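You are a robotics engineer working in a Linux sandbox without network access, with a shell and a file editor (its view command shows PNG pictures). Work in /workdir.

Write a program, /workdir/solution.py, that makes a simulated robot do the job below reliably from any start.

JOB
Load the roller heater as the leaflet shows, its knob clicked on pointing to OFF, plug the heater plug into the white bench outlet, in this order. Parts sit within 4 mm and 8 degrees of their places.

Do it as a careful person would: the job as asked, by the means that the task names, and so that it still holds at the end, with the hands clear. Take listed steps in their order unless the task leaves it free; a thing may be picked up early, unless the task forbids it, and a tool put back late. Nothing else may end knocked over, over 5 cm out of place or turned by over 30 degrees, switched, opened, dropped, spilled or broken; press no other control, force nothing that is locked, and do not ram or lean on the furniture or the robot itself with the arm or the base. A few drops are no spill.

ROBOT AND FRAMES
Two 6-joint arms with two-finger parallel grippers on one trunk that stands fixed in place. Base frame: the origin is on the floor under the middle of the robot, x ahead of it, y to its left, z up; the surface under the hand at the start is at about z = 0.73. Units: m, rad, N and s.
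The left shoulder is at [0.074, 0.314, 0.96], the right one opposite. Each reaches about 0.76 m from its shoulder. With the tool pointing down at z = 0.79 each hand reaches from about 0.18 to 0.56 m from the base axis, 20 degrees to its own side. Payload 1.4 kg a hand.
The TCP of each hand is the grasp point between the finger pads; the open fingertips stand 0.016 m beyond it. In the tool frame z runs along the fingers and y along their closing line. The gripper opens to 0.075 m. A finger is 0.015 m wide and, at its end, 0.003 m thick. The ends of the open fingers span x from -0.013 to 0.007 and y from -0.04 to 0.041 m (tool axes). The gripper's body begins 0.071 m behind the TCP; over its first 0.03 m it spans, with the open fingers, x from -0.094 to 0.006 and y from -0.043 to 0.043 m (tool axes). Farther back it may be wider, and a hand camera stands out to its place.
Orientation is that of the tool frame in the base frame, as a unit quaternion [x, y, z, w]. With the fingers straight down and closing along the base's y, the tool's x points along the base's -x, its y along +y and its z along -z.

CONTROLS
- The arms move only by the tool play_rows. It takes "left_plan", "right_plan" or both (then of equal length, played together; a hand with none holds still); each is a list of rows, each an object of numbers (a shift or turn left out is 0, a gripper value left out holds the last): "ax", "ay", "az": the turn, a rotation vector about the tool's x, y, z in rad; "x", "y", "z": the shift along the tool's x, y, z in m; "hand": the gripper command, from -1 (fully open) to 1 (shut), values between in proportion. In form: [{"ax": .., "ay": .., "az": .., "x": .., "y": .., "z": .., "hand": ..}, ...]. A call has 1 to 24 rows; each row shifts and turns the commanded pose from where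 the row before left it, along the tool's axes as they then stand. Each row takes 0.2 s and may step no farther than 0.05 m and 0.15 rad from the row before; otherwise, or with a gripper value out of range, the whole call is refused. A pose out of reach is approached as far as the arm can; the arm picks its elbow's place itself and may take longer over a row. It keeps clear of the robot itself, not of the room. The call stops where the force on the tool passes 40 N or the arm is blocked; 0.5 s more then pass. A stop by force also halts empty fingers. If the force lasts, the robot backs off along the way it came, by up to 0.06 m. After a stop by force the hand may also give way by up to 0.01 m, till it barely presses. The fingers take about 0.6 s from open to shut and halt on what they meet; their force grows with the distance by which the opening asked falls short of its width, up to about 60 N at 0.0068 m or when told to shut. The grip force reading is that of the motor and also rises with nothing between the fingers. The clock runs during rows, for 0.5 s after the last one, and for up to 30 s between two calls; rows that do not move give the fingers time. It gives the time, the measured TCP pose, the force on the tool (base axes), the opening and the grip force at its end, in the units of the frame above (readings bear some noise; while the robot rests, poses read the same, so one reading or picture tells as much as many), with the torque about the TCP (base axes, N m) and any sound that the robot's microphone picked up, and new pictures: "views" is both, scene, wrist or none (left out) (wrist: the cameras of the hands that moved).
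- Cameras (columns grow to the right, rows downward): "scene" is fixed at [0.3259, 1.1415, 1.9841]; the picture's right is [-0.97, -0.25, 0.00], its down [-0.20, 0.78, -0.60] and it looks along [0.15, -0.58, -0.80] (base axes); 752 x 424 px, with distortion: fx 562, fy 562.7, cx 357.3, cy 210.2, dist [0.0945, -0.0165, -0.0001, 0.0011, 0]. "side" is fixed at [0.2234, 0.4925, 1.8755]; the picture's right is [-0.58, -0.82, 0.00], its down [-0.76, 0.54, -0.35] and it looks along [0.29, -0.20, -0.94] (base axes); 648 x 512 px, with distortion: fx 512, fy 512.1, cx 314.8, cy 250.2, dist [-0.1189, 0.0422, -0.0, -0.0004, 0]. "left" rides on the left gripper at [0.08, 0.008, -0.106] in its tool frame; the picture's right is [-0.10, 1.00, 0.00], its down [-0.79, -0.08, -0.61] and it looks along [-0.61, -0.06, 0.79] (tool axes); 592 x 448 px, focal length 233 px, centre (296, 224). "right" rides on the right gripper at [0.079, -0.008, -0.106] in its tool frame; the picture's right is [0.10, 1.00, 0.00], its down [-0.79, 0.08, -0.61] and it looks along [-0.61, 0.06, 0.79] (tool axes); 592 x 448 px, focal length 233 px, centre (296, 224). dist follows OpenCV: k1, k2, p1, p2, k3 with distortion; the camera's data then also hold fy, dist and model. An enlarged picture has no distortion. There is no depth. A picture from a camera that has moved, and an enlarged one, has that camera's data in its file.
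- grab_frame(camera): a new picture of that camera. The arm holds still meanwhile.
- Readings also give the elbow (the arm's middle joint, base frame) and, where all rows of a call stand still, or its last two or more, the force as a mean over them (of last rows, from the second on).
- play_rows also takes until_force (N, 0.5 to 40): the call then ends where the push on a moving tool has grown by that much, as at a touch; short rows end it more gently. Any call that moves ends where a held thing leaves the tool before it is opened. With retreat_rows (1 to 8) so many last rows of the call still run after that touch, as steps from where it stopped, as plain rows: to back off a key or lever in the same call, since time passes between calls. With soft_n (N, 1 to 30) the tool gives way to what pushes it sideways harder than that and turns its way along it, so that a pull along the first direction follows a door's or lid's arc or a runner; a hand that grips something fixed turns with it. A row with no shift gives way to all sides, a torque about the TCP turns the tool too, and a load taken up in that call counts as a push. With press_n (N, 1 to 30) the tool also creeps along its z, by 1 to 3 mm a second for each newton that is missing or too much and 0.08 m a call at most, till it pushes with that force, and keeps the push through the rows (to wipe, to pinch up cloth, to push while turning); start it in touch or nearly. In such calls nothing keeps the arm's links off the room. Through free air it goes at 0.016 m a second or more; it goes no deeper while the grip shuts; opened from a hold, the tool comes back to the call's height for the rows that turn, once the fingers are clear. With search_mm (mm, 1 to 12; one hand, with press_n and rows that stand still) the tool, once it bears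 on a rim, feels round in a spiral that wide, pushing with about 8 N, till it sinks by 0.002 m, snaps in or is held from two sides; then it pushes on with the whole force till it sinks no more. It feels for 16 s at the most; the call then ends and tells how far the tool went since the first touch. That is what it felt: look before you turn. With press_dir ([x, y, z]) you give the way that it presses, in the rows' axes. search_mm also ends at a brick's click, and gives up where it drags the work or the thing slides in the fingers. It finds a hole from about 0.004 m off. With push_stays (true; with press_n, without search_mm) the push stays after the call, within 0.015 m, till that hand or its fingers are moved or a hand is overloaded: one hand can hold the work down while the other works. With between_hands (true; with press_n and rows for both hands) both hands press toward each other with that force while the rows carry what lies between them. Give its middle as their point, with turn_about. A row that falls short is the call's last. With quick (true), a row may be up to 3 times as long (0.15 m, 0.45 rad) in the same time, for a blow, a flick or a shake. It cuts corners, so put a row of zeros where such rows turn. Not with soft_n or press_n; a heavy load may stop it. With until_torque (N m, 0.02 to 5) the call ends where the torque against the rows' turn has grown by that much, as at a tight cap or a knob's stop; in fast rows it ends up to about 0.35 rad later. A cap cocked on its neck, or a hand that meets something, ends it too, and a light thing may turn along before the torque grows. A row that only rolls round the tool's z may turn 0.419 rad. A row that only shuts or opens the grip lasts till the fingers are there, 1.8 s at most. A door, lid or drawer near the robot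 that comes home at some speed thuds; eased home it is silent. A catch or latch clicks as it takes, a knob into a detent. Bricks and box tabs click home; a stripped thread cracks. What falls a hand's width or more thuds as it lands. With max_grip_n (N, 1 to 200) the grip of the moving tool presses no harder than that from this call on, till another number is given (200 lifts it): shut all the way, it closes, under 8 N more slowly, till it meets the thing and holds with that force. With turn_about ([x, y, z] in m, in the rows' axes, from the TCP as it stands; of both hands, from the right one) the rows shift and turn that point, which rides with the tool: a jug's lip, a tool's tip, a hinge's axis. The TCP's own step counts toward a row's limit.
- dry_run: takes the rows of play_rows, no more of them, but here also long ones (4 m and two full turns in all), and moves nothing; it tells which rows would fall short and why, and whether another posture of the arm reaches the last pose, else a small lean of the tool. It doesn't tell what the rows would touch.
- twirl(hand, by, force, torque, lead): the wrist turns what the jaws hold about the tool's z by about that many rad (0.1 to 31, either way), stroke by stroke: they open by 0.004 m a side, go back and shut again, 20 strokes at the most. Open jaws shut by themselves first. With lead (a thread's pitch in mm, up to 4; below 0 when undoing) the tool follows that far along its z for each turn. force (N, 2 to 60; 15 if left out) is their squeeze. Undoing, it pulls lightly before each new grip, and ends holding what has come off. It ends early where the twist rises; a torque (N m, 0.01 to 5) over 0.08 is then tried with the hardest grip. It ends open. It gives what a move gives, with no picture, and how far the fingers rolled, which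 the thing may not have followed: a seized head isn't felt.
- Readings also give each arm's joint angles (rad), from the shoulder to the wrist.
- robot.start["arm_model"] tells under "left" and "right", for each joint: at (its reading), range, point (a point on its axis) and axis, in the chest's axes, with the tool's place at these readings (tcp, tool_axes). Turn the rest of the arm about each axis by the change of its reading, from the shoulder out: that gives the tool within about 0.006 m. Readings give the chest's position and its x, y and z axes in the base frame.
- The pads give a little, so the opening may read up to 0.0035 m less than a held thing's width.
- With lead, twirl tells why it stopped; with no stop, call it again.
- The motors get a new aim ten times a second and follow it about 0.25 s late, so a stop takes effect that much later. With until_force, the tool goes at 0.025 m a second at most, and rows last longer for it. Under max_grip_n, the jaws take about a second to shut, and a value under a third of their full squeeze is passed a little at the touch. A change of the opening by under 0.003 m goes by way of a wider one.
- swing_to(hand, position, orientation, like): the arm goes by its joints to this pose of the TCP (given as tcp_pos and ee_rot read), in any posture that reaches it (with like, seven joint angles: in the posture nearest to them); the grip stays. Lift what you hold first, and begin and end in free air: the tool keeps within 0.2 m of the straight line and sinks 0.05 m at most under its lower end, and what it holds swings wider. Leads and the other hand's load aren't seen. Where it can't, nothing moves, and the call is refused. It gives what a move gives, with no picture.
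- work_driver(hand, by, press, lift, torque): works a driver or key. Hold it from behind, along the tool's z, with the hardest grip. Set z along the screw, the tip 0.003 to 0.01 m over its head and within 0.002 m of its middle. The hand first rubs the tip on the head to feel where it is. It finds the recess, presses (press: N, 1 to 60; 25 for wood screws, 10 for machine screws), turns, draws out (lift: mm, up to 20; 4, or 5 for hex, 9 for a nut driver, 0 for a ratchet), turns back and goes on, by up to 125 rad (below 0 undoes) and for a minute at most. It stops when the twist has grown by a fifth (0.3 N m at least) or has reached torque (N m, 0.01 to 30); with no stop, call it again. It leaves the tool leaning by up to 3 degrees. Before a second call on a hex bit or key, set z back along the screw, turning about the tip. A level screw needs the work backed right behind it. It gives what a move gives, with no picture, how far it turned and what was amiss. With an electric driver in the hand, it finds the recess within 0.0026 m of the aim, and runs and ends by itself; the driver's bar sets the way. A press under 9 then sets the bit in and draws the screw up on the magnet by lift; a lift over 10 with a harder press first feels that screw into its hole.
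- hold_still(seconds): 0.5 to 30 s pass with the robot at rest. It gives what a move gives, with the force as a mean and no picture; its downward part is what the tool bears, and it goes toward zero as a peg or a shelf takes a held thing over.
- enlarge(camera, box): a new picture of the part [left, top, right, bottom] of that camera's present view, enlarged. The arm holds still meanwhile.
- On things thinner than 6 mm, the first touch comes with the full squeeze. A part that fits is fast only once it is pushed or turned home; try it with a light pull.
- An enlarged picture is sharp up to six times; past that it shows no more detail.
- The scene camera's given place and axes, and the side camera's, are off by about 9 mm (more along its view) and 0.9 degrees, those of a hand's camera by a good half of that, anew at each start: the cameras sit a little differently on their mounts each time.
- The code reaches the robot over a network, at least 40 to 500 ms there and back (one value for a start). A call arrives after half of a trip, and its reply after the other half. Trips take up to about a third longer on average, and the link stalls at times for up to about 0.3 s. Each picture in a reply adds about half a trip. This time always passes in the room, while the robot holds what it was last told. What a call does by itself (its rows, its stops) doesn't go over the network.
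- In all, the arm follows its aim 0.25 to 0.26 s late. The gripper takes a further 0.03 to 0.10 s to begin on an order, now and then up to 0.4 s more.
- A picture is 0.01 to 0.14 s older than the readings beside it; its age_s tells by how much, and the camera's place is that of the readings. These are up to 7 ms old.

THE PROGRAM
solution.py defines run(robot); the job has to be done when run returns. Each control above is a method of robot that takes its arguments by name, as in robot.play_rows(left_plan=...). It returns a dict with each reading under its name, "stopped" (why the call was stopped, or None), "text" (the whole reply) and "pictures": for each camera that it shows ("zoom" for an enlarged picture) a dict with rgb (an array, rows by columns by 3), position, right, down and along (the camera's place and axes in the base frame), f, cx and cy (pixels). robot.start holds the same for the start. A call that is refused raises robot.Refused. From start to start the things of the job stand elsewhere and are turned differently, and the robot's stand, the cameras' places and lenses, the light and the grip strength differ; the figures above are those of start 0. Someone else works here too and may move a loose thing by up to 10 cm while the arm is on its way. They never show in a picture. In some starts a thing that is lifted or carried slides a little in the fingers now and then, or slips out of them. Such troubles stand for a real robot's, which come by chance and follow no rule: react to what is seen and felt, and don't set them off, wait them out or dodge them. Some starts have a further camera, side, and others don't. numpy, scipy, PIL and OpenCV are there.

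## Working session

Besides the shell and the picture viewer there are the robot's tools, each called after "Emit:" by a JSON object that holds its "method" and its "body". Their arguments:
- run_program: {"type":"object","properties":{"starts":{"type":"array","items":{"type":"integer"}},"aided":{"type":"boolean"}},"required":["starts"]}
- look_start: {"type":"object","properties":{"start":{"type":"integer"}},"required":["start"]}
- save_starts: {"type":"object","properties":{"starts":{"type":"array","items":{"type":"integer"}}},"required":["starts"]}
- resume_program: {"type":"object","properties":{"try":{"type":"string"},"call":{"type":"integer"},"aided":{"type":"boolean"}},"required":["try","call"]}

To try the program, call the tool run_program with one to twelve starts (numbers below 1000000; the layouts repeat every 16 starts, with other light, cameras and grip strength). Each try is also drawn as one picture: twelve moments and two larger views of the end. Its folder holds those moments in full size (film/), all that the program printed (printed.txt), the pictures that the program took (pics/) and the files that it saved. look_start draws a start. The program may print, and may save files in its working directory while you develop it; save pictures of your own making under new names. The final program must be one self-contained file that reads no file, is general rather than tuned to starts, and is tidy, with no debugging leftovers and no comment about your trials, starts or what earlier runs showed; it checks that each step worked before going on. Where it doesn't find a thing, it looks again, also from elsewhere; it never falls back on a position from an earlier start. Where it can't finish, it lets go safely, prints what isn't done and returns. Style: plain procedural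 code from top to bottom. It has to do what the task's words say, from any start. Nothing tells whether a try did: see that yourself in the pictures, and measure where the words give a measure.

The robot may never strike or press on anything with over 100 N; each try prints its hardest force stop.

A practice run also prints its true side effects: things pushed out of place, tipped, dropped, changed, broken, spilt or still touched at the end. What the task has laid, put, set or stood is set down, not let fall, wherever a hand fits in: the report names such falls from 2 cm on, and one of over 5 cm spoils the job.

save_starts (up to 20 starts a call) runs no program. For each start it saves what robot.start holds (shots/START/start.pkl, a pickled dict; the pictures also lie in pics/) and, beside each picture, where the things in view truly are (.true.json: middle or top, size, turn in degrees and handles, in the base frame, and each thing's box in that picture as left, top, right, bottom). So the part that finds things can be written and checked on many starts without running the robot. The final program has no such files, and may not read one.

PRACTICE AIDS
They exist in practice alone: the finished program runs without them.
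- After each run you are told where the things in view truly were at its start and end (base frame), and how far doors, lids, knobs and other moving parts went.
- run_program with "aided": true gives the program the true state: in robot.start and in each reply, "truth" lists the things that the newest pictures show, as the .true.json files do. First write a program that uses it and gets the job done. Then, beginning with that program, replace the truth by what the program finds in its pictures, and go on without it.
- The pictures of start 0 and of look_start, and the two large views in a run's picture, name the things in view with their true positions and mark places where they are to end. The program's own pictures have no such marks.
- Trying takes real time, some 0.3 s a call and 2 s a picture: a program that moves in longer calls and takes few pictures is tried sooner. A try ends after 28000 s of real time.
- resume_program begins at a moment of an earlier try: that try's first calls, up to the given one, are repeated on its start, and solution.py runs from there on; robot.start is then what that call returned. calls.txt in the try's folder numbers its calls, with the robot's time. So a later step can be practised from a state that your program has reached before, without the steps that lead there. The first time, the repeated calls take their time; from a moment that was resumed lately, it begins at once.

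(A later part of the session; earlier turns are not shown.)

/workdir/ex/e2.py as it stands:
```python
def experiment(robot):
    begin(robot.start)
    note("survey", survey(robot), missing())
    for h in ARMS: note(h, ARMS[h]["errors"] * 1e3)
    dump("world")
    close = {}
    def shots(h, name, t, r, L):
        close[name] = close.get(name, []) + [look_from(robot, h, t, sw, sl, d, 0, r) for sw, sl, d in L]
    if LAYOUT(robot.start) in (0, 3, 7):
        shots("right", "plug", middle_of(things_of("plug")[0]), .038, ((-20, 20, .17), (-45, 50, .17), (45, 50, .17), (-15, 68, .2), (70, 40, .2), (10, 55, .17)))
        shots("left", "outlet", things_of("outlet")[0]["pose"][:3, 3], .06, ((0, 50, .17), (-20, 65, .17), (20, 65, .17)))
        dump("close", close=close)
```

```bash
cd /workdir; cat src/40_calib* src/42_find* 
```

```text
# ---------------------------------------------------------------- calibration
# An arm's errors: six joint offsets, six joint compliances, and the shift and turn of its camera on the mount.

USUAL_ERRORS = np.array([0] * 6 + [0, 0.001, 0.0015, 0.007, 0.007, 0] + [0] * 6)
ERROR_SPREAD = np.array([0.04] * 6 + [0.001, 0.0006, 0.001, 0.002, 0.003, 0.001] + [0.004, 0.004, 0.008] + [0.009] * 3)
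HEATER_SPREAD = np.array([0.05, 0.05, 0.001, 1e-5, 1e-5, 0.1])
SIGHTING_NOISE = np.diag([0.0004] * 3 + [0.001] * 3) ** 2


def fingertips_in(view, gap):
    """Pixels of the two fingertips, seen against a bright background, or None."""
    grey = view["image"].mean(2)
    tips = carried(view["tool"], [(FINGERTIP[0], sign * (gap / 2 + FINGERTIP[1]), FINGERTIP[2]) for sign in (-1, 1)])
    span = int(0.13 * view["f"])
    found = []
    for column, row in project(view, tips).astype(int):
        patch = grey[max(row - span, 0):row + span, max(column - span, 0):column + span]
        dark, bright = np.percentile(patch, (5, 60))
        _, labels, stats, _ = cv2.connectedComponentsWithStats((patch < (dark + bright) / 2).astype(np.uint8))
        if bright < dark + 25 or not labels[-1].any():
            return None
        finger = np.bincount(labels[-1][labels[-1] > 0]).argmax()
        top = stats[finger, cv2.CC_STAT_TOP]
        if top < 3 or (labels[top:top + 4] == finger).sum() > 0.16 * view["f"]:
            return None
        middle = np.nonzero(labels[top:top + 4] == finger)[1].mean()
        above, below = patch[top - 1:top + 1, int(round(middle))]
        fraction = np.clip((above - (dark + bright) / 2) / max(above - below, 1), 0, 1)
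        found.append((middle + max(column - span, 0), top - 1 + fraction + max(row - span, 0)))
    return carried(inverse(view["tool"]), tips), (np.array(found) - view["centre"]) / view["f"]


def calibration_misses(hand, errors, heater):
    """Weighted differences between what the hand's camera has seen and what these errors would show it."""
    arm = ARMS[hand]
    mount = camera_mount(hand, errors)
    misses = [(errors - USUAL_ERRORS) / ERROR_SPREAD]
    for tips, directions in arm["fingertips"]:
        local = carried(inverse(mount), tips)
        misses.append((local[:, :2] / local[:, 2:] - directions).ravel() / 0.001)
    if arm["sightings"]:
        reads, cameras, seen, weights = (np.array(part) for part in zip(*arm["sightings"]))
        expected = cameras @ inverse(true_pose(hand, reads, errors) @ mount) @ heater
        misses.append((weights @ change_to(expected, seen)[:, :, None]).ravel())
    return np.concatenate(misses)


def adjust_calibration(rounds=3):
    """Least squares for both arms' errors and the heater's pose, over all that has been seen so far."""
    step = 1e-4
    for done in range(rounds):
        heater = WORLD["heater"]
        normal, pull = np.diag(np.arange(42) >= 36).astype(float), np.zeros(42)
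        pull[38] = (BENCH_Z - heater[2, 3]) / HEATER_SPREAD[2]
        for first, hand in ((0, "left"), (18, "right")):
            errors, sighted = ARMS[hand]["errors"], 6 * len(ARMS[hand]["sightings"])
            misses = calibration_misses(hand, errors, heater)
            slopes = np.zeros((len(misses), 42))
            for k, change in enumerate(np.diag(ERROR_SPREAD) * step):
                slopes[:, first + k] = (calibration_misses(hand, errors + change, heater) - misses) / step
            for k, change in enumerate(np.diag(HEATER_SPREAD) * step):
                slopes[:, 36 + k] = (calibration_misses(hand, errors, nudged(heater, change)) - misses) / step
            trust = np.ones(len(misses))
            if sighted and done:
                trust[-sighted:] = np.repeat(1 / (1 + (misses[-sighted:].reshape(-1, 6) ** 2).mean(1) / 4), 6)
            normal += slopes.T @ (slopes * trust[:, None])
            pull -= slopes.T @ (misses * trust)
        change = np.linalg.solve(normal, pull) * np.r_[ERROR_SPREAD, ERROR_SPREAD, HEATER_SPREAD]
        ARMS["left"]["errors"] = ARMS["left"]["errors"] + change[:18]
        ARMS["right"]["errors"] = ARMS["right"]["errors"] + change[18:36]
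        WORLD["heater"] = nudged(heater, change[36:])


def heater_roughly(view):
    """The heater's pose by its dark plate in a white surround, or None."""
    cell = 0.004
    grid = level_grid((0.25, -0.3), (0.95, 0.9), BENCH_Z + PLATE_Z, cell)
    colours, seen = laid_flat(view, grid)
    tint = np.log(colours + 2) - np.log(bench_colour(view) + 2)
    not_bench = tint[..., 0] - tint[..., 1] > 0.15
    white, dark = seen & not_bench & (tint[..., 1] > 0.15), seen & not_bench & (tint[..., 1] < -0.1)
    a, b = np.meshgrid(*[np.arange(-55, 56) * cell] * 2, indexing="ij")
    best, best_score = None, 0.8
    for yaw in np.arange(-45, 46, 3) * DEGREE:
        x, y = a * np.cos(yaw) + b * np.sin(yaw), b * np.cos(yaw) - a * np.sin(yaw)
        plate = (np.abs(x) < PLATE_X) & (np.abs(y) < PLATE_Y)
        rim = (np.abs(x) < BODY_X) & (y > BODY_Y[0]) & (y < BODY_Y[1]) & ~plate
        score = averaged(dark - 0.5 * white, plate / plate.sum()) + averaged(white - 1.0 * dark, rim / rim.sum())
        if score.max() > best_score:
            place = grid[np.unravel_index(score.argmax(), score.shape)]
            best, best_score = pose_at(place - PLATE_Z * UP, yaw * UP), score.max()
    return best


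def sight_heater(view, coarse=False, posts=()):
    """Fit the heater in a picture and keep the result for the calibration. Gives its pose as seen, or None."""
    pose = WORLD["heater"]
    if coarse:
        pose = swung_onto_edges(view, heater_edges, pose, 2 * int(0.07 * view["f"]), np.array([-4, 0, 4]) * DEGREE)
    spread = [0.02] * 3 + [0.06] * 3 if coarse else [0.004] * 3 + [0.015] * 3
    reaches = (10, 8, 5, 3, 2, 1.5) if coarse else (5, 3, 2, 1.5)
    pose, share, information = fit_edges([view], heater_edges, pose, spread, reaches, posts)
    note("sight", view["hand"], coarse, share, change_to(pose, WORLD["heater"]) * 1e3)  #DBG
    if share < 0.6:
        return None
    weight = np.linalg.cholesky(inverse(inverse(information) + SIGHTING_NOISE)).T
    ARMS[view["hand"]]["sightings"].append((view["read"], view["pose"], pose, weight))
    return pose


def bench_colour(view):
    """The colour of the green bench in this camera, kept from the last picture that showed enough of it."""
    colours, seen = laid_flat(view, level_grid((0.3, -0.3), (0.8, 0.8), BENCH_Z, 0.008))
    green = colours[seen & (colours[..., 1] > 1.12 * colours[..., 0]) & (colours[..., 1] > 0.8 * colours[..., 2])]
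    if len(green) > 150:
        ARMS[view["hand"]]["bench colour"] = np.median(green, 0)
    return ARMS[view["hand"]]["bench colour"]


# ---------------------------------------------------------------- finding the loose things

def colours_of(view):
    """Masks of the colours in a picture, judged against the bench's, and its brightness."""
    if "colours" not in view:
        logs = np.log(view["image"] + 2) - np.log(bench_colour(view) + 2).astype(np.float32)
        red, blue, light = logs[..., 0] - logs[..., 1], logs[..., 2] - logs[..., 1], logs[..., 1]
        grey = (red > 0.13) & (red < 0.6) & (blue > -0.2) & (blue < 0.28)
        masks = {"large": (red > 0.38) & (blue > 0.28) & (blue > 0.58 * red),
                 "medium": (red > 0.55) & (blue > 0.1) & (blue < 0.58 * red),
                 "small": (red < 0.2) & (blue > 0.18), "bench": (np.abs(red) < 0.13) & (np.abs(blue) < 0.1),
                 "white": grey & (light > 0.1), "black": grey & (light < -0.25) | (light < -0.9) & (blue < 0.3),
                 "light": light, "seen": view["mask"] == 0}
        view["colours"] = {name: mask.astype(np.float32) for name, mask in masks.items()}
    return view["colours"]


def flat_colours(view, grid, *names):
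    pixels = project(view, grid).astype(np.float32)
    return [sample(colours_of(view)[name], pixels, outside=0) for name in names]


def bench_grid(view, height, cell, reach=0.42):
    """A level grid over the part of the bench that is near the camera."""
    eye = view["pose"][:2, 3]
    return level_grid(np.maximum(eye - reach, (0.18, -0.45)), np.minimum(eye + reach, (0.92, 0.92)),
                      BENCH_Z + height, cell)


def well_seen(view, points, fineness=1.7):
    """Which points the camera sees from near enough and steeply enough to tell what stands there."""
    sight = points - view["pose"][:3, 3]
    distance = np.linalg.norm(sight, axis=-1)
    return (distance < 0.45) & (-sight[..., 2] > fineness * distance ** 2) & (-sight[..., 2] > 0.2 * distance)


def standing_rollers(view):
    """Kinds and rough poses of rollers, by the white dot in a coloured top."""
    cell = 0.002
    grid = bench_grid(view, ROUND["large"][1], cell)
    light, seen, *masks = flat_colours(view, grid, "light", "seen", *ROWS)
    dot = averaged(light, disc(0.003, cell)) - averaged(light, disc(0.01, cell, 0.006))
    dot = np.clip(dot / 0.3, 0, 1) + 0.1 * dot
    dot *= (averaged(seen, disc(0.01, cell)) > 0.9) & well_seen(view, grid)
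    scores = np.array([dot * averaged(mask, disc(ROUND[kind][0] - 0.002, cell, 0.0065))
                       for kind, mask in zip(ROWS, masks)])
    return [(list(ROWS)[scores[:, i, j].argmax()], pose_at((*grid[i, j, :2], BENCH_Z)))
            for i, j in peaks(scores.max(0), 0.4, 0.02 / cell)]


def standing_pots(view):
    """Rough poses of the pot, by its round white label."""
    cell = 0.002
    grid = bench_grid(view, ROUND["pot"][1], cell)
    white, seen = flat_colours(view, grid, "white", "seen")
    score = averaged(white, disc(0.016, cell)) - 1.5 * averaged(white, disc(0.024, cell, 0.018))
    score *= (averaged(seen, disc(0.022, cell)) > 0.95) & well_seen(view, grid)
    return [("pot", pose_at((*grid[cell][:2], BENCH_Z))) for cell in peaks(score, 0.45, 0.03 / cell)]


def pointer_yaw(view, pose):
    """Where the white line on the top of a knob points, and how much brighter than the rest of it it is."""
    angles, radii = np.meshgrid(np.arange(0, 360, 3) * DEGREE, np.linspace(0.005, 0.0115, 5), indexing="ij")
    points = np.stack([radii * np.cos(angles), radii * np.sin(angles), 0 * radii + ROUND["knob"][1]], -1)
    light = flat_colours(view, carried(pose, points.reshape(-1, 3)), "light")[0].reshape(radii.shape).mean(1)
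    light = sum(np.roll(light, k) for k in range(-2, 3)) / 5
    return angles[light.argmax(), 0], light.max() - np.median(light)


def dark_lumps(view, height, radius):
    """Places on the bench where something black of this size stands."""
    cell = 0.002
    grid = bench_grid(view, height, cell)
    top, seen = flat_colours(view, grid, "black", "seen")
    lump = np.minimum(top, flat_colours(view, grid - (height - 0.002) * UP, "black")[0])
    score = averaged(top + lump, disc(radius, cell)) / 2 - 1.5 * averaged(lump, disc(radius + 0.014, cell, radius + 0.006))
    score *= (averaged(seen, disc(radius + 0.008, cell)) > 0.95) & well_seen(view, grid)
    return [pose_at((*grid[cell][:2], BENCH_Z)) for cell in peaks(score, 0.45, 0.03 / cell)]


def standing_knobs(view):
    found = []
    for pose in dark_lumps(view, ROUND["knob"][1], 0.014):
        yaw, contrast = pointer_yaw(view, pose)
        if contrast > 0.4:
            found.append(("knob", pose @ pose_at(turn=yaw * UP)))
    return found


def lying_plugs(view):
    """Rough poses of the plug, round pin up, by its black body between the cord and the bright pins."""
    found = []
    for lump in dark_lumps(view, 2 * PLUG[0], 0.012):
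        trials = np.array([lump @ pose_at((0, 0, PLUG[0]), yaw * UP) @ pose_at(turn=(0, -np.pi / 2, 0)) @
                           pose_at((0, 0, -PLUG[2])) for yaw in np.arange(0, 360, 5) * DEGREE])
        cord = [(0, 0, 2 * PLUG[2] + z) for z in np.linspace(0.004, 0.02, 5)]
        pins = [(*pin, -z) for pin in [ROUND_PIN] + BLADES for z in np.linspace(0.003, 0.015, 4)]
        black = flat_colours(view, carried(trials, cord), "black")[0].mean(1)
        metal = 1 - sum(flat_colours(view, carried(trials, pins), "black", "bench")).mean(1)
        found.append(("plug", trials[(black + 2 * metal).argmax()]))
    return found


def covers(view):
    """Rough poses of the cover, by its pink handle."""
    cell = 0.002
    grid = bench_grid(view, HANDLE_Z, cell, 0.5)
    pink = (flat_colours(view, grid, "medium")[0] > 0.5) & well_seen(view, grid, 1.0)
    found = []
    for outline in cv2.findContours(pink.astype(np.uint8), cv2.RETR_EXTERNAL, cv2.CHAIN_APPROX_NONE)[0]:
        corners = cv2.boxPoints(cv2.minAreaRect(outline))[:, ::-1] * cell + grid[0, 0, :2]
        short, long = sorted(np.diff(corners[:3], axis=0), key=np.linalg.norm)
        if 0.06 < np.linalg.norm(long) < 0.125 and 0.01 < np.linalg.norm(short) < 0.07:
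            found.append(("cover", pose_at((*corners.mean(0), BENCH_Z), np.arctan2(-long[0], long[1]) * UP)))
    return found


def outlets(view):
    """Rough poses of the outlet, by three dark holes in a white plate."""
    cell = 0.001
    rough = bench_grid(view, OUTLET_Z, 0.004)
    white = averaged(flat_colours(view, rough, "white")[0], disc(0.036, 0.004)) * well_seen(view, rough)
    found = []
    for middle in [rough[place] for place in peaks(white, 0.8, 15)[:6]]:
        grid = level_grid(middle - 0.04, middle + 0.04, middle[2], cell)
        light = flat_colours(view, grid, "light")[0]
        dark = np.clip(averaged(light, disc(0.005, cell, 0.0035)) - averaged(light, disc(0.0015, cell)), -1, 0.5)
        trials = [pose_at(turn=yaw * UP) for yaw in np.arange(0, 360, 6) * DEGREE]
        scores = np.array([np.min([np.roll(dark, -np.round(carried(trial, (*hole, 0))[:2] / cell).astype(int), (0, 1))
                                   for hole in [ROUND_PIN] + BLADES], 0)[15:-15, 15:-15] for trial in trials])
        for k in np.argsort(-scores.max((1, 2)))[:1]:
            if scores[k].max() > 0.05:
                place = grid[15:, 15:][np.unravel_index(scores[k].argmax(), scores[k].shape)]
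                found += [("outlet", shifted(trials[(k + third * 20) % 60], place)) for third in range(3)]
    return found


def posts(but=None):
    """The upright round things, as far as they hide others."""
    return [(*thing["pose"][:2, 3], ROUND[thing["kind"]][0], thing["pose"][2, 3],
             thing["pose"][2, 3] + ROUND[thing["kind"]][1])
            for thing in WORLD["things"] if thing is not but and thing["kind"] in ROUND and thing["pose"][2, 2] > 0.9]


def pixels_for(view, place, length):
    return length * view["f"] / np.linalg.norm(place - view["pose"][:3, 3])


def fit_thing(view, kind, pose, spread, search=0.004, but=None, axes=AXES):
    """Fit a thing's edges from a pose that is off by search at most. Gives the pose and the share of edges met."""
    widest = max(pixels_for(view, pose[:3, 3], search), 3)
    reaches = np.geomspace(widest, 1.5, 2 + int(np.log(widest / 1.5) / 0.45))
    return fit_edges([view], model_of(kind), pose, spread, reaches, posts(but), axes)[:2]
```

```bash
cd /workdir; cat src/44_things* src/45_survey* src/55_plan*; cat build.py harness.py ex/e2.py ex/truth.py devlib.py sub.py
```

```text
# ---------------------------------------------------------------- the list of things
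# A thing has a kind, a pose, a state ("loose", "held" or "placed") and the quality of its last sighting.

def blocks_of(thing):
    kind, pose = thing["kind"], thing["pose"]
    if kind == "cover":
        return [block(pose, COVER[0], COVER[1], 0, pose[2, 3] + 2 * COVER[2]),
                block(pose, HANDLE[0], HANDLE[1], 0, pose[2, 3] + HANDLE_Z + HANDLE[2])]
    if kind == "outlet":
        return [block(pose, 0, 0, OUTLET_BASE, pose[2, 3] - 0.008), block(pose, OUTLET_PLATE, OUTLET_PLATE, 0, pose[2, 3])]
    radius, (low, high) = girth_of(kind), carried(pose, [(0, 0, z) for z in span_of(kind)])
    axis = pose_at((low + high) / 2, np.arctan2(*(high - low)[1::-1]) * UP)
    top = max(low[2], high[2]) + radius * np.hypot(*pose[:2, 2])
    return [block(axis, np.hypot(*(high - low)[:2]) / 2, 0, radius, top)]


def girth_of(kind):
    return ROUND[kind][0] if kind in ROUND else {"plug": PLUG[0] + 0.002, "cover": COVER[0], "outlet": OUTLET_BASE}[kind]


def span_of(kind):
    return (0, ROUND[kind][1]) if kind in ROUND else {"plug": (-PIN_LENGTH, 2 * PLUG[2]), "cover": (0, 2 * HANDLE_Z),
                                                     "outlet": (0, 0)}[kind]


def points_of(kind):
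    """Points on the outside of a thing, in its frame."""
    if kind == "cover":
        x, y, z = combinations(np.linspace(-1, 1, 11), np.linspace(-1, 1, 15), (0, 2))
        return (np.c_[x, y, z] * COVER)[np.maximum(np.abs(x), np.abs(y)) > 0.99]
    return np.vstack([ring([0, 0, z], girth_of(kind), 10)[:, :3] for z in np.linspace(*span_of(kind), 3)])


def middle_of(thing):
    return carried(thing["pose"], (0, 0, sum(span_of(thing["kind"])) / 2))


def things_of(kind, *states):
    return [thing for thing in WORLD["things"] if thing["kind"] == kind and (not states or thing["state"] in states)]


def forget(thing):
    WORLD["things"] = [kept for kept in WORLD["things"] if kept is not thing]


def fit_on_bench(view, kind, pose, search=0.004, but=None):
    """Fit a thing that rests on the bench as it does in this pose."""
    turn = 1e-4 if kind in ROWS or kind == "pot" else 0.2
    return fit_thing(view, kind, pose, [search, search, 0.002, 0.005, 0.005, turn], search, but)


def notice(view):
    """Bring the list of things up to date by a picture."""
    sightings = []
    for detect in (standing_rollers, standing_pots, standing_knobs, lying_plugs, covers, outlets):
        for kind, pose in detect(view):
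            if distances(pose[None, :3, 3] * [1, 1, 0] + (BENCH_Z + 0.03) * UP, heater_blocks())[0] < 0:
                continue
            thing = {"kind": kind, "pose": pose, "state": "loose"}
            known = next((old for old in WORLD["things"] if overlap(old, thing)), None)
            thing["pose"], share = fit_on_bench(view, kind, pose, 0.012 if kind == "cover" else 0.004, known)
            thing["quality"] = share / np.linalg.norm(middle_of(thing) - view["pose"][:3, 3]) ** 0.5
            note("seen", kind, thing["pose"][:3, 3] * 1e3, share) if share > 0.4 else None  #DBG
            if share > 0.55:
                sightings.append(thing)
    for old in WORLD["things"]:
        old["missed"] = old.get("missed", 0) + bool(well_seen(view, middle_of(old)) & in_sight(view, middle_of(old)))
    for new in sorted(sightings, key=lambda thing: thing["quality"]):
        rivals = [old for old in WORLD["things"] if overlap(old, new)]
        same = [old for old in rivals if old["kind"] == new["kind"]]
        if any(old["state"] != "loose" for old in rivals):
            continue
        if same:
            same[0].update(new if new["quality"] > same[0]["quality"] else {}, missed=0)
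        elif all(new["quality"] > old["quality"] or old["missed"] > 1 for old in rivals):
            WORLD["things"] = [old for old in WORLD["things"] if not overlap(old, new)] + [dict(new, missed=0)]
    for kind, count in COUNTS.items():
        while len(things_of(kind)) > count:
            forget(max(things_of(kind, "loose"), key=lambda thing: (thing["missed"], -thing["quality"])))


def overlap(one, two):
    apart = np.linalg.norm((middle_of(one) - middle_of(two))[:2])
    return "held" not in (one["state"], two["state"]) and apart < 0.8 * (girth_of(one["kind"]) + girth_of(two["kind"]))


def missing():
    return [kind for kind, count in COUNTS.items() if len(things_of(kind)) < count]


def viewpoint(hand, target, swing, slant, distance, roll=0.0):
    """A tool pose in reach whose camera sees the target above the fingers, by slant off straight down.

    Swing turns the line of sight away from the one that leads out from the shoulder.
    """
    heading = azimuth(hand, target) + swing
    for more in np.arange(0, 50, 4) * DEGREE:
        sight = tool_pose((0, 0, 0), heading, slant + max(more - 12 * DEGREE, 0))[:3, 2]
        pose = tool_pose((0, 0, 0), heading, slant + more - 18 * DEGREE, roll)
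        for extra in (0, 0.03, 0.06):
            trial = shifted(pose, target - (distance + extra) * sight - carried(pose, ARMS[hand]["mount"][:3, 3]))
            if joint_room(hand, trial) > 0.04 and clearance(trial, hand_points(hand, OPEN_GAP), obstacles()) > 0.022:
                return trial
    return None


def look_from(robot, hand, target, swing, slant, distance, roll=0.0, radius=None):
    """Take the hand to a viewpoint and give its picture, or None."""
    pose = viewpoint(hand, np.asarray(target, float), swing * DEGREE, slant * DEGREE, distance, roll * DEGREE)
    if pose is None or not park(robot, other(hand)) or not travel(robot, hand, pose):
        return None
    return look(robot, hand, target if radius else None, radius)


def calibrate_fingers(robot, hand):
    """Find the fingertips against the wall, which tells how the camera sits on its mount."""
    side = 1 if hand == "left" else -1
    for heading, pitch in ((-15, 70), (0, 62), (-35, 75), (25, 66), (0, 85)):
        goal = tool_pose((0.48, 0.2 * side, 1.05), heading * side * DEGREE, pitch * DEGREE)
        if travel(robot, hand, goal, OPEN_GAP):
            tips = fingertips_in(look(robot, hand, tool_of(hand)[:3, 3], 0.06), ARMS[hand]["gap"])
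            if tips is not None:
                ARMS[hand]["fingertips"].append(tips)
                adjust_calibration(2)
                return True
    return False


def find_heater(robot):
    """Look over the bench with the left hand till the heater is found."""
    for x, y, slant in ((0.55, 0.3, 30), (0.55, 0.1, 35), (0.55, 0.5, 35), (0.65, 0.3, 45), (0.4, 0.3, 20)):
        view = look_from(robot, "left", (x, y, BENCH_Z), 0, slant, 0.38)
        rough = None if view is None else heater_roughly(view)
        if rough is not None:
            WORLD["heater"] = rough
            if sight_heater(view, coarse=True) is not None:
                adjust_calibration()
                return True
    return False


def calibrate_arm(robot, hand, looks):
    """Look at the heater from several sides and solve for the arm's errors. Gives the pictures."""
    views = []
    for swing, slant, distance, roll in looks:
        middle = carried(WORLD["heater"], (0, -0.03, PLATE_Z))
        view = look_from(robot, hand, middle, swing, slant, distance, roll, 0.14 if hand == "right" else None)
        if view is None:
            continue
        views.append(view)
        if len(ARMS[hand]["sightings"]) < 3 or sight_heater(view) is None:
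            sight_heater(view, coarse=True)
        adjust_calibration(2)
    return views


HEATER_LOOKS = {"left": [(25, 30, 0.3, 0), (50, 35, 0.26, -10), (20, 55, 0.24, 25), (0, 25, 0.22, 0),
                         (-20, 55, 0.24, -25), (-50, 35, 0.26, 10), (-20, 35, 0.42, -20), (0, 65, 0.3, 0)],
                "right": [(0, 45, 0.42, 0), (25, 50, 0.36, 10), (0, 62, 0.32, 30), (-25, 55, 0.36, -15),
                          (10, 70, 0.42, 0)]}
BENCH_LOOKS = {"left": [(0.64, 0.68, 40), (0.44, 0.62, 15), (0.38, 0.33, 8), (0.72, 0.3, 40), (0.7, 0.1, 45),
                        (0.38, 0.08, 10)],
               "right": [(0.33, 0.02, 10), (0.55, 0.0, 30), (0.62, -0.17, 30), (0.4, -0.18, 8)]}


def survey(robot):
    """Calibrate both arms and find everything on the bench. Tells whether that worked."""
    if not (park(robot, "left") and calibrate_fingers(robot, "right") and park(robot, "right")
            and calibrate_fingers(robot, "left") and find_heater(robot)):
        return False
    views = []
    for hand in ARMS:
        views += calibrate_arm(robot, hand, HEATER_LOOKS[hand])
        views += [look_from(robot, hand, (x, y, BENCH_Z + 0.03), 0, slant, 0.33) for x, y, slant in BENCH_LOOKS[hand]]
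    for view in filter(None, views):
        notice(recalibrated(view))
    dump("survey", views=views)  #DBG
    return min(len(arm["sightings"]) for arm in ARMS.values()) >= 3 and search(robot)


def search(robot, near=None):
    """Look for what is missing: first near a place, if one is given, then all over the bench from several sides."""
    looks = [(hand, (x, y), swing, slant + more) for swing, more in ((25, 5), (-25, 5), (0, -8))
             for hand in ARMS for x, y, slant in BENCH_LOOKS[hand][::-1]]
    if near is not None:
        looks = [("left" if near[1] > -0.05 else "right", near[:2], swing, 20) for swing in (0, 35, -35)] + looks
    for hand, place, swing, slant in looks:
        if not missing():
            break
        note("search", missing(), hand, place, swing)  #DBG
        WORLD["unexplored"] = UNEXPLORED
        view = look_from(robot, hand, (*place, BENCH_Z + 0.03), swing, slant, 0.3)
        if view is not None:
            notice(view)
    WORLD["unexplored"] = []
    return not missing()


# ---------------------------------------------------------------- choosing grasps

def symmetries_of(kind):
    """Turns about its upright axis that leave a thing as good as before."""
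    count = 48 if kind in ROWS or kind == "pot" else 2 if kind == "cover" else 1
    return tool_pose((0, 0, 0), np.arange(count) * 2 * np.pi / count, np.pi)


def grasps_of(kind):
    """Tool poses in the thing's frame, with the width that each grips and how little it is liked."""
    if kind == "cover":
        heading, pitch, beyond = combinations((0, 90), np.arange(20, 71, 4), (0.002, 0.005, 0.008, 0.011))
        height, width = HANDLE_Z + 0.2 * beyond, np.where(heading == 0, 2 * HANDLE[1], 2 * HANDLE[0])
        dislike = np.abs(pitch - 36) / 40 + 100 * beyond
    elif kind == "knob":
        heading, pitch, beyond = combinations(np.arange(0, 360, 10), np.arange(0, 46, 5), (0.008,))
        height, width, dislike = 0.0105 + 0 * beyond, 2 * ROUND[kind][0] + 0 * beyond, np.abs(pitch - 20) / 30
    else:
        heading, pitch, beyond, down = combinations((0,), np.arange(18, 71, 4), (0, 0.005, 0.01), (0.012, 0.006))
        height, width = ROUND[kind][1] - down, 2 * ROUND[kind][0] + 0 * beyond
        dislike = np.abs(pitch - 34) / 40 + 150 * beyond + 150 * (0.012 - down)
    grasps = tool_pose(height[:, None] * UP, heading * DEGREE, pitch * DEGREE)
    return shifted(grasps, -beyond[:, None] * grasps[:, :3, 2]), width, dislike


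def rating(hand, tools, gap, blocks):
    """How good tool poses are for coming down to them: zero at best, minus infinity if not at all."""
    shape, tools = tools.shape[:-2], tools.reshape(-1, 4, 4)
    room = np.minimum(joint_room(hand, tools), joint_room(hand, shifted(tools, 0.008 * UP)))
    result, fit = np.full(len(tools), -np.inf), room > 0
    if fit.any():
        away = distances(carried(tools[fit], hand_points(hand, gap)), blocks)
        askew = joints_for(hand, tools[fit])[:, 4:]
        result[fit] = np.where(away.min(1) < 0.0015, -np.inf, -np.log1p(np.exp(-away / 0.003).sum(1)) * 3
                               - 2 * np.exp(-room[fit] / 0.1) - 0.4 * (askew ** 2).sum(1))
    return result.reshape(shape)


def ratings_at(hand, thing, pose, slack, lift=0.0, among=slice(None)):
    """Every grasp of a thing at a pose, in each of its symmetric turns, with its rating."""
    grasps, widths, _ = (part[among] for part in grasps_of(thing["kind"]))
    tools = pose @ symmetries_of(thing["kind"])[None] @ grasps[:, None]
    blocks = obstacles(but=thing) + (blocks_of(dict(thing, pose=pose))[:1] if thing["kind"] == "cover" else [])
    rated = np.full(tools.shape[:2], -np.inf)
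    for width in np.unique(widths):
        rated[widths == width] = rating(hand, tools[widths == width], min(width + slack, OPEN_GAP), blocks)
    return tools, np.where(joint_room(hand, shifted(tools.reshape(-1, 4, 4), lift * UP)).reshape(rated.shape) > 0.05,
                           rated, -np.inf) if lift else rated


def best_grasp(hand, thing, start, goal, lift=0.0):
    """The grasp that serves best to take a thing from start to goal: its rating, tool pose and width."""
    tools, taking = ratings_at(hand, thing, start, TAKING_SLACK)
    _, widths, dislike = grasps_of(thing["kind"])
    total = taking.max(1) - dislike
    possible = np.isfinite(total)
    if possible.any():
        total[possible] += ratings_at(hand, thing, goal, LEAVING_SLACK, lift, possible)[1].max(1)
    k = total.argmax()
    return total[k], tools[k, taking[k].argmax()], widths[k]


TAKING_SLACK, LEAVING_SLACK = 0.014, 0.006


"""build.py EXPERIMENT.py [STATE.pkl]  -> solution.py for practice;  build.py final -> the clean program"""
import sys,glob,re,pickle,base64,zlib
src=''.join(open(f).read() for f in sorted(glob.glob('/workdir/src/*.py')))
if sys.argv[1]=='final':
    out=''.join(l for l in src.splitlines(True) if '#DBG' not in l).rstrip()+'\n'
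else:
    out=src.replace('def run(robot):','def run_job(robot):')+open('/workdir/harness.py').read()
    if len(sys.argv)>2:
        d=pickle.load(open(sys.argv[2],'rb'));d={k:d[k] for k in('ARMS','WORLD','n')}
        out+='import base64,zlib\n_S=_pk.loads(zlib.decompress(base64.b64decode(%r)))\n'%base64.b64encode(zlib.compress(pickle.dumps(d)))
        out+='def restore():\n    ARMS.update(_S["ARMS"]);WORLD.update(_S["WORLD"]);_LOG["n"]=_S["n"]\n'
    out+=open(sys.argv[1]).read()+'''
def run(robot):
    import traceback
    try: experiment(_Spy(robot))
    except Exception: note(traceback.format_exc()); print(traceback.format_exc()[-600:])
    note("end")
'''
compile(out,'solution.py','exec');open('/workdir/solution.py','w').write(out)
# ---- development harness
import pickle as _pk, time as _time
np.set_printoptions(precision=2, suppress=True, linewidth=200)
_LOG = {"t": 0.0, "n": 0, "truth": None}
def note(*a):
    with open("log.txt", "a") as f:
        print("%6.1f #%d c%.0f" % (_LOG["t"], _LOG["n"], _time.process_time()), *[round(float(x), 4) if isinstance(x, (float, np.floating)) else x for x in a], file=f)
def _light(x):
    if isinstance(x, dict): return {k: (np.round(v).astype(np.uint8) if k == "image" else _light(v)) for k, v in x.items()}
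    if isinstance(x, list): return [_light(v) for v in x]
    return x
def dump(tag, **data):
    data = _light(data); data.update(ARMS=ARMS, WORLD=WORLD, truth=_LOG["truth"], n=_LOG["n"])
< truncated lines 296-319 >
... heated roller', 'centre': [0.407, 0.258, 0.761], 'yaw': 107.0}, {'name': 'large heated roller', 'centre': [0.39, 0.137, 0.761], 'yaw': 101.0}, {'name': 'large heated roller', 'centre': [0.552, -0.24, 0.761], 'yaw': 48.0}, {'name': 'medium heated roller', 'centre': [0.488, -0.107, 0.761], 'yaw': -125.0}, {'name': 'medium heated roller', 'centre': [0.458, 0.091, 0.761], 'yaw': -80.0}, {'name': 'medium heated roller', 'centre': [0.367, 0.201, 0.761], 'yaw': -149.0}, {'name': 'medium heated roller', 'centre': [0.301, 0.158, 0.761], 'yaw': -40.0}, {'name': 'small heated roller', 'centre': [0.311, 0.003, 0.761], 'yaw': -125.0}, {'name': 'small heated roller', 'centre': [0.32, -0.118, 0.761], 'yaw': 42.0}, {'name': 'small heated roller', 'centre': [0.337, 0.065, 0.761], 'yaw': -20.0}, {'name': 'small heated roller', 'centre': [0.433, 0.034, 0.761], 'yaw': 56.0}, {'name': 'small heated roller', 'centre': [0.429, -0.149, 0.761], 'yaw': -97.0}, {'name': 'roller pin pot', 'centre': [0.375, 0.378, 0.752], 'yaw': 123.0}, {'name': 'clear roller cover', 'centre': [0.597, 0.629, 0.779], 'yaw': 48.0}, {'name': 'heat knob', 'centre': [0.426, 0.464, 0.739], 'yaw': 140.0}], 10: [{'name': 'large heated roller', 'centre': [0.361, -0.018, 0.761], 'yaw': -80.0}, {'name': 'large heated roller', 'centre': [0.679, -0.143, 0.761], 'yaw': -29.0}, {'name': 'large heated roller', 'centre': [0.513, 0.138, 0.761], 'yaw': -86.0}, {'name': 'large heated roller', 'centre': [0.29, -0.078, 0.761], 'yaw': 144.0}, {'name': 'medium heated roller', 'centre': [0.365, -0.157, 0.761], 'yaw': 72.0},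 {'name': 'medium heated roller', 'centre': [0.739, 0.278, 0.761], 'yaw': 134.0}, {'name': 'medium heated roller', 'centre': [0.404, 0.309, 0.761], 'yaw': 17.0}, {'name': 'medium heated roller', 'centre': [0.413, 0.233, 0.761], 'yaw': -7.0}, {'name': 'small heated roller', 'centre': [0.461, 0.075, 0.761], 'yaw': 6.0}, {'name': 'small heated roller', 'centre': [0.292, 0.066, 0.761], 'yaw': -112.0}, {'name': 'small heated roller', 'centre': [0.488, -0.088, 0.761], 'yaw': -100.0}, {'name': 'small heated roller', 'centre': [0.456, -0.017, 0.761], 'yaw': -102.0}, {'name': 'small heated roller', 'centre': [0.466, 0.172, 0.761], 'yaw': -158.0}, {'name': 'roller pin pot', 'centre': [0.391, 0.478, 0.752], 'yaw': -118.0}, {'name': 'clear roller cover', 'centre': [0.585, 0.77, 0.779], 'yaw': -98.0}, {'name': 'heat knob', 'centre': [0.416, 0.409, 0.739], 'yaw': -53.0}], 11: [{'name': 'large heated roller', 'centre': [0.585, -0.285, 0.761], 'yaw': 70.0}, {'name': 'large heated roller', 'centre': [0.501, -0.248, 0.761], 'yaw': -162.0}, {'name': 'large heated roller', 'centre': [0.455, -0.016, 0.761], 'yaw': 27.0}, {'name': 'large heated roller', 'centre': [0.395, -0.05, 0.761], 'yaw': 134.0}, {'name': 'medium heated roller', 'centre': [0.403, 0.028, 0.761], 'yaw': -86.0}, {'name': 'medium heated roller', 'centre': [0.534, 0.002, 0.761], 'yaw': 134.0}, {'name': 'medium heated roller', 'centre': [0.445, -0.097, 0.761], 'yaw': 117.0}, {'name': 'medium heated roller', 'centre': [0.479, 0.349, 0.761], 'yaw': -47.0}, {'name': 'small heated roller', 'centre': [0.405, 0.318, 0.761], 'yaw': 3.0}, {'name': 'small heated roller', 'centre': [0.427, 0.12, 0.761], 'yaw': -100.0}, {'name': 'small heated roller', 'centre': [0.36, 0.107, 0.761], 'yaw': 112.0}, {'name': 'small heated roller', 'centre':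 [0.337, -0.078, 0.761], 'yaw': -58.0}, {'name': 'small heated roller', 'centre': [0.377, -0.169, 0.761], 'yaw': 17.0}, {'name': 'roller pin pot', 'centre': [0.424, 0.47, 0.752], 'yaw': 93.0}, {'name': 'clear roller cover', 'centre': [0.625, 0.566, 0.779], 'yaw': -131.0}, {'name': 'heat knob', 'centre': [0.394, 0.193, 0.739], 'yaw': -31.0}], 12: [{'name': 'large heated roller', 'centre': [0.397, 0.197, 0.761], 'yaw': 118.0}, {'name': 'large heated roller', 'centre': [0.382, -0.221, 0.761], 'yaw': 163.0}, {'name': 'large heated roller', 'centre': [0.654, -0.176, 0.761], 'yaw': 82.0}, {'name': 'large heated roller', 'centre': [0.486, 0.053, 0.761], 'yaw': -37.0}, {'name': 'medium heated roller', 'centre': [0.465, -0.048, 0.761], 'yaw': 175.0}, {'name': 'medium heated roller', 'centre': [0.45, 0.323, 0.761], 'yaw': -20.0}, {'name': 'medium heated roller', 'centre': [0.418, -0.159, 0.761], 'yaw': 130.0}, {'name': 'medium heated roller', 'centre': [0.338, 0.042, 0.761], 'yaw': -148.0}, {'name': 'small heated roller', 'centre': [0.501, -0.084, 0.761], 'yaw': 122.0}, {'name': 'small heated roller', 'centre': [0.553, -0.211, 0.761], 'yaw': -104.0}, {'name': 'small heated roller', 'centre': [0.386, 0.085, 0.761], 'yaw': -38.0}, {'name': 'small heated roller', 'centre': [0.525, -0.137, 0.761], 'yaw': 140.0}, {'name': 'small heated roller', 'centre': [0.385, -0.121, 0.761], 'yaw': 140.0}, {'name': 'roller pin pot', 'centre': [0.423, 0.493, 0.752], 'yaw': 139.0}, {'name': 'clear roller cover', 'centre': [0.584, 0.652, 0.779], 'yaw': 59.0}, {'name': 'heat knob', 'centre': [0.428, 0.389, 0.739], 'yaw': 61.0}], 13: [{'name': 'large heated roller', 'centre': [0.398, -0.228, 0.761], 'yaw': 25.0}, {'name': 'large heated roller', 'centre': [0.277, 0.124, 0.761], 'yaw': 84.0}, {'name': 'large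 heated roller', 'centre': [0.368, 0.398, 0.761], 'yaw': 83.0}, {'name': 'large heated roller', 'centre': [0.324, -0.054, 0.761], 'yaw': 33.0}, {'name': 'medium heated roller', 'centre': [0.346, 0.102, 0.761], 'yaw': 68.0}, {'name': 'medium heated roller', 'centre': [0.351, 0.01, 0.761], 'yaw': -66.0}, {'name': 'medium heated roller', 'centre': [0.254, -0.023, 0.761], 'yaw': 68.0}, {'name': 'medium heated roller', 'centre': [0.318, 0.328, 0.761], 'yaw': 161.0}, {'name': 'small heated roller', 'centre': [0.44, 0.042, 0.761], 'yaw': 75.0}, {'name': 'small heated roller', 'centre': [0.397, -0.06, 0.761], 'yaw': 16.0}, {'name': 'small heated roller', 'centre': [0.318, -0.168, 0.761], 'yaw': -160.0}, {'name': 'small heated roller', 'centre': [0.295, 0.051, 0.761], 'yaw': -148.0}, {'name': 'small heated roller', 'centre': [0.523, -0.19, 0.761], 'yaw': -30.0}, {'name': 'roller pin pot', 'centre': [0.391, 0.48, 0.752], 'yaw': -175.0}, {'name': 'clear roller cover', 'centre': [0.577, 0.608, 0.779], 'yaw': -100.0}, {'name': 'heat knob', 'centre': [0.407, 0.743, 0.739], 'yaw': -56.0}], 14: [{'name': 'large heated roller', 'centre': [0.449, -0.087, 0.761], 'yaw': -82.0}, {'name': 'large heated roller', 'centre': [0.399, 0.068, 0.761], 'yaw': -102.0}, {'name': 'large heated roller', 'centre': [0.441, 0.253, 0.761], 'yaw': -166.0}, {'name': 'large heated roller', 'centre': [0.481, -0.173, 0.761], 'yaw': -21.0}, {'name': 'medium heated roller', 'centre': [0.388, -0.284, 0.761], 'yaw': 45.0}, {'name': 'medium heated roller', 'centre': [0.363, -0.062, 0.761], 'yaw': 136.0}, {'name': 'medium heated roller', 'centre': [0.32, -0.17, 0.761], 'yaw': -4.0}, {'name': 'medium heated roller', 'centre': [0.781, 0.141, 0.761], 'yaw': 104.0}, {'name': 'small heated roller', 'centre': [0.395, -0.209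, 0.761], 'yaw': 153.0}, {'name': 'small heated roller', 'centre': [0.495, 0.062, 0.761], 'yaw': -77.0}, {'name': 'small heated roller', 'centre': [0.598, -0.291, 0.761], 'yaw': 57.0}, {'name': 'small heated roller', 'centre': [0.388, -0.113, 0.761], 'yaw': -109.0}, {'name': 'small heated roller', 'centre': [0.402, 0.164, 0.761], 'yaw': -126.0}, {'name': 'roller pin pot', 'centre': [0.457, 0.365, 0.752], 'yaw': 82.0}, {'name': 'clear roller cover', 'centre': [0.605, 0.566, 0.779], 'yaw': -127.0}, {'name': 'heat knob', 'centre': [0.44, 0.474, 0.739], 'yaw': 53.0}], 15: [{'name': 'large heated roller', 'centre': [0.292, -0.116, 0.761], 'yaw': -91.0}, {'name': 'large heated roller', 'centre': [0.405, -0.213, 0.761], 'yaw': -60.0}, {'name': 'large heated roller', 'centre': [0.391, 0.259, 0.761], 'yaw': -162.0}, {'name': 'large heated roller', 'centre': [0.424, -0.13, 0.761], 'yaw': 109.0}, {'name': 'medium heated roller', 'centre': [0.383, 0.128, 0.761], 'yaw': -61.0}, {'name': 'medium heated roller', 'centre': [0.412, 0.03, 0.761], 'yaw': -136.0}, {'name': 'medium heated roller', 'centre': [0.441, 0.222, 0.761], 'yaw': 77.0}, {'name': 'medium heated roller', 'centre': [0.721, 0.242, 0.761], 'yaw': -9.0}, {'name': 'small heated roller', 'centre': [0.4, 0.375, 0.761], 'yaw': -162.0}, {'name': 'small heated roller', 'centre': [0.481, -0.019, 0.761], 'yaw': -141.0}, {'name': 'small heated roller', 'centre': [0.492, -0.092, 0.761], 'yaw': 174.0}, {'name': 'small heated roller', 'centre': [0.431, 0.158, 0.761], 'yaw': 139.0}, {'name': 'small heated roller', 'centre': [0.361, -0.037, 0.761], 'yaw': -169.0}, {'name': 'roller pin pot', 'centre': [0.499, 0.601, 0.752], 'yaw': 141.0}, {'name': 'clear roller cover', 'centre': [0.684, 0.702, 0.779], 'yaw': -138.0}, {'name': 'heat knob',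 'centre': [0.464, 0.325, 0.739], 'yaw': -133.0}]}
import os,re
def LAYOUT(start): return min(TRUTH,key=lambda s:sum(np.abs(np.array(start[k])-v).sum() for k,v in STARTS[s].items()))
STARTS={0: {'left_tcp_pos': [0.2119, 0.5017, 0.9879], 'right_tcp_pos': [0.2666, -0.0641, 1.0175]}, 1: {'left_tcp_pos': [0.3199, 0.2308, 1.0199], 'right_tcp_pos': [0.2746, -0.0038, 0.9849]}, 2: {'left_tcp_pos': [0.3198, 0.1029, 0.9853], 'right_tcp_pos': [0.2949, -0.1549, 0.985]}, 3: {'left_tcp_pos': [0.302, 0.2567, 1.0256], 'right_tcp_pos': [0.2709, -0.0455, 0.985]}, 4: {'left_tcp_pos': [0.3384, 0.2677, 0.9849], 'right_tcp_pos': [0.287, -0.4266, 0.9825]}, 5: {'left_tcp_pos': [0.3091, 0.1253, 0.9856], 'right_tcp_pos': [0.2627, -0.0697, 0.9849]}, 6: {'left_tcp_pos': [0.273, 0.4454, 0.9829], 'right_tcp_pos': [0.2468, -0.48, 0.9833]}, 7: {'left_tcp_pos': [0.3168, 0.1061, 0.9852], 'right_tcp_pos': [0.3104, -0.1291, 0.9849]}, 8: {'left_tcp_pos': [0.2901, 0.2693, 1.0221], 'right_tcp_pos': [0.2939, -0.404, 0.9815]}, 9: {'left_tcp_pos': [0.2964, 0.1532, 0.9852], 'right_tcp_pos': [0.306, -0.1409, 0.987]}, 10: {'left_tcp_pos': [0.2758, 0.2825, 0.9847], 'right_tcp_pos': [0.3013, -0.3952, 0.9833]}, 11: {'left_tcp_pos': [0.3102, 0.1225, 1.006], 'right_tcp_pos': [0.288, -0.1694, 0.9848]}, 12: {'left_tcp_pos': [0.3336, 0.2119, 0.9853], 'right_tcp_pos': [0.2741, -0.4485, 1.0293]}, 13: {'left_tcp_pos': [0.2901, 0.1649, 0.9853], 'right_tcp_pos': [0.2643, -0.0668, 0.9849]}, 14: {'left_tcp_pos': [0.2524, 0.4731, 1.0299], 'right_tcp_pos': [0.3083, -0.1279, 0.9852]}, 15: {'left_tcp_pos': [0.3347, 0.2098, 0.9848], 'right_tcp_pos': [0.3094, -0.1247, 0.9845]}}
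import glob,pickle,json,sys,time
def _load():
    s=''.join(open(f).read() for f in sorted(glob.glob('/workdir/src/*.py')))
    open('/workdir/tmp/all.py','w').write(s)
    return compile(s,'/workdir/tmp/all.py','exec')
exec(_load())
from mont import mont
np.set_printoptions(precision=3,suppress=True,linewidth=200)
TR=pickle.load(open('/workdir/truth.pkl','rb'))
VERB=True
def note(*a):
    if VERB: print(*[round(x,4) if isinstance(x,float) else x for x in a])
def dump(*a,**k): pass
def loadlog(d): return pickle.load(open(d+'/log.pkl','rb'))
def start_of(s): return pickle.load(open(f'/workdir/shots/{s%16}/start.pkl','rb'))
def read_of(r,h): return pose_at(r[h+"_tcp_pos"],Rotation.from_quat(r[h+"_ee_rot"]).as_rotvec())
def bgr(view,scale=1): return cv2.resize(np.clip(view['image'][...,::-1],0,255).astype(np.uint8),None,fx=scale,fy=scale,interpolation=cv2.INTER_CUBIC)
def draw(view,model,pose,scale=2,img=None,col=(0,255,0),posts=()):
    im=bgr(view,scale) if img is None else img
    E,u,n=edges_in(view,model,pose,posts)
    for a,b in zip(u,n[:,::-1]*[-1,1]):
        a=(a+.5)*scale-.5
        cv2.line(im,tuple(((a-b*1.5)*16).astype(int)),tuple(((a+b*1.5)*16).astype(int)),col,1,cv2.LINE_AA,4)
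    return im
def load(f):
    d=pickle.load(open(sorted(glob.glob(f))[-1],'rb'));ARMS.update(d['ARMS']);WORLD.update(d['WORLD'])
    def fix(x):
        if isinstance(x,dict):
            if 'image' in x: x['image']=x['image'].astype(np.float32)
            else: [fix(v) for k,v in x.items() if k not in('ARMS','WORLD')]
        elif isinstance(x,list): [fix(v) for v in x]
    fix(d);return d
def truth(s,name): return [t for t in TR[s%16] if name in t['name']]
def sub(f,a,b):
    f='/workdir/src/'+f if '/' not in f else f
    s=open(f).read();assert s.count(a)==1,(f,a,s.count(a));open(f,'w').write(s.replace(a,b))
def shape_fit(groups,make,H,names,reaches=(8,6,4,3,2,2),sig=.003,faint=2.):
    """groups: dicts view,pose,spread ; make(H)->model whose row count doesn't depend on small changes of H"""
    H=dict(H)
    for g in groups: g.setdefault('start',g['pose'])
    for reach in reaches:
        M=make(H);Ms=[make({**H,k:H[k]+1e-6}) for k in names];As=np.eye(len(names))/sig**2;bs=np.zeros(len(names))
        for g in groups:
            v=g['view'];pose,g['share'],A=fit_edges([v],M,g['pose'],g['spread'],(reach,),g.get('posts',()),faint=faint);g['pose']=pose
            if g['share']<.15: continue
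            eye=carried(inverse(pose),v['pose'][:3,3]);E=M(eye);rows,u,n=edges_in(v,M,pose,g.get('posts',()))
            keys={tuple(r):i for i,r in enumerate(E)};idx=[keys[tuple(r)] for r in rows]
            off,st=nearest_edges(v,u,n,rows[:,9],reach);X=carried(pose,rows[:,:3])
            G=np.stack([((project(v,X+1e-5*e)-u)*n).sum(1)/1e-5 for e in np.eye(3)],1)
            Js=[]
            for m in Ms:
                E2=m(eye);Js.append((G*((E2[idx,:3]-rows[:,:3])@pose[:3,:3].T)).sum(1)/1e-6 if len(E2)==len(E) else np.zeros(len(rows)))
            Js=np.stack(Js,1);Js[np.abs(Js)>5e4]=0;J=np.hstack([G,np.cross(X-pose[:3,3],G),Js]);s=max(.5,reach/3)
            w=np.clip((st-faint)/(3*faint),0,1)/(1+(off/s)**2)**2/(2*s)**2
            A=J.T@(J*w[:,None]);b=J.T@(w*off);P=np.diag(1/np.array(g['spread'])**2);A[:6,:6]+=P;b[:6]-=P@change_to(pose,g['start'])
            K=np.linalg.solve(A[:6,:6],A[:6,6:]);As+=A[6:,6:]-A[6:,:6]@K;bs+=b[6:]-K.T@b[:6]
        for k,x in zip(names,np.linalg.solve(As,bs)): H[k]+=x
    print(np.round([g['share'] for g in groups],2),{k:round(float(H[k])*1e3,2) for k in names})
    return H
def closeups(name):
    for s in (2,9,12,15):
        d=load(f'runs/009_start{s}/d*close.pkl')
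        for v in d['close'][name]:
            if v: yield s,v
def crop(im,v,c,r,scale):
    u=project(v,c)*scale;h=int(r*v['f']/np.linalg.norm(c-v['pose'][:3,3])*scale);im=np.pad(im,((h,h),(h,h),(0,0)));x,y=np.clip(u.astype(int),0,np.array(im.shape[1::-1])-2*h)
    return cv2.resize(im[y:y+2*h,x:x+2*h],(300,300),interpolation=cv2.INTER_AREA)[::-1,::-1]
import glob
def _f(f): return glob.glob('/workdir/src/'+f+'*')[0] if '/' not in f else f
def sub(f,a,b):
    f=_f(f);s=open(f).read();assert s.count(a)==1,(f,a,s.count(a));open(f,'w').write(s.replace(a,b))
def redef(f,name,new):
    """replace the top-level function name by new text"""
    import re
    f=_f(f);s=open(f).read();m=re.search(r'^def '+name+r'\(.*?(?=^\S|\Z)',s,re.S|re.M);assert m,name
    open(f,'w').write(s[:m.start()]+(new.strip('\n')+'\n\n\n' if new.strip() else '')+s[m.end():])
```

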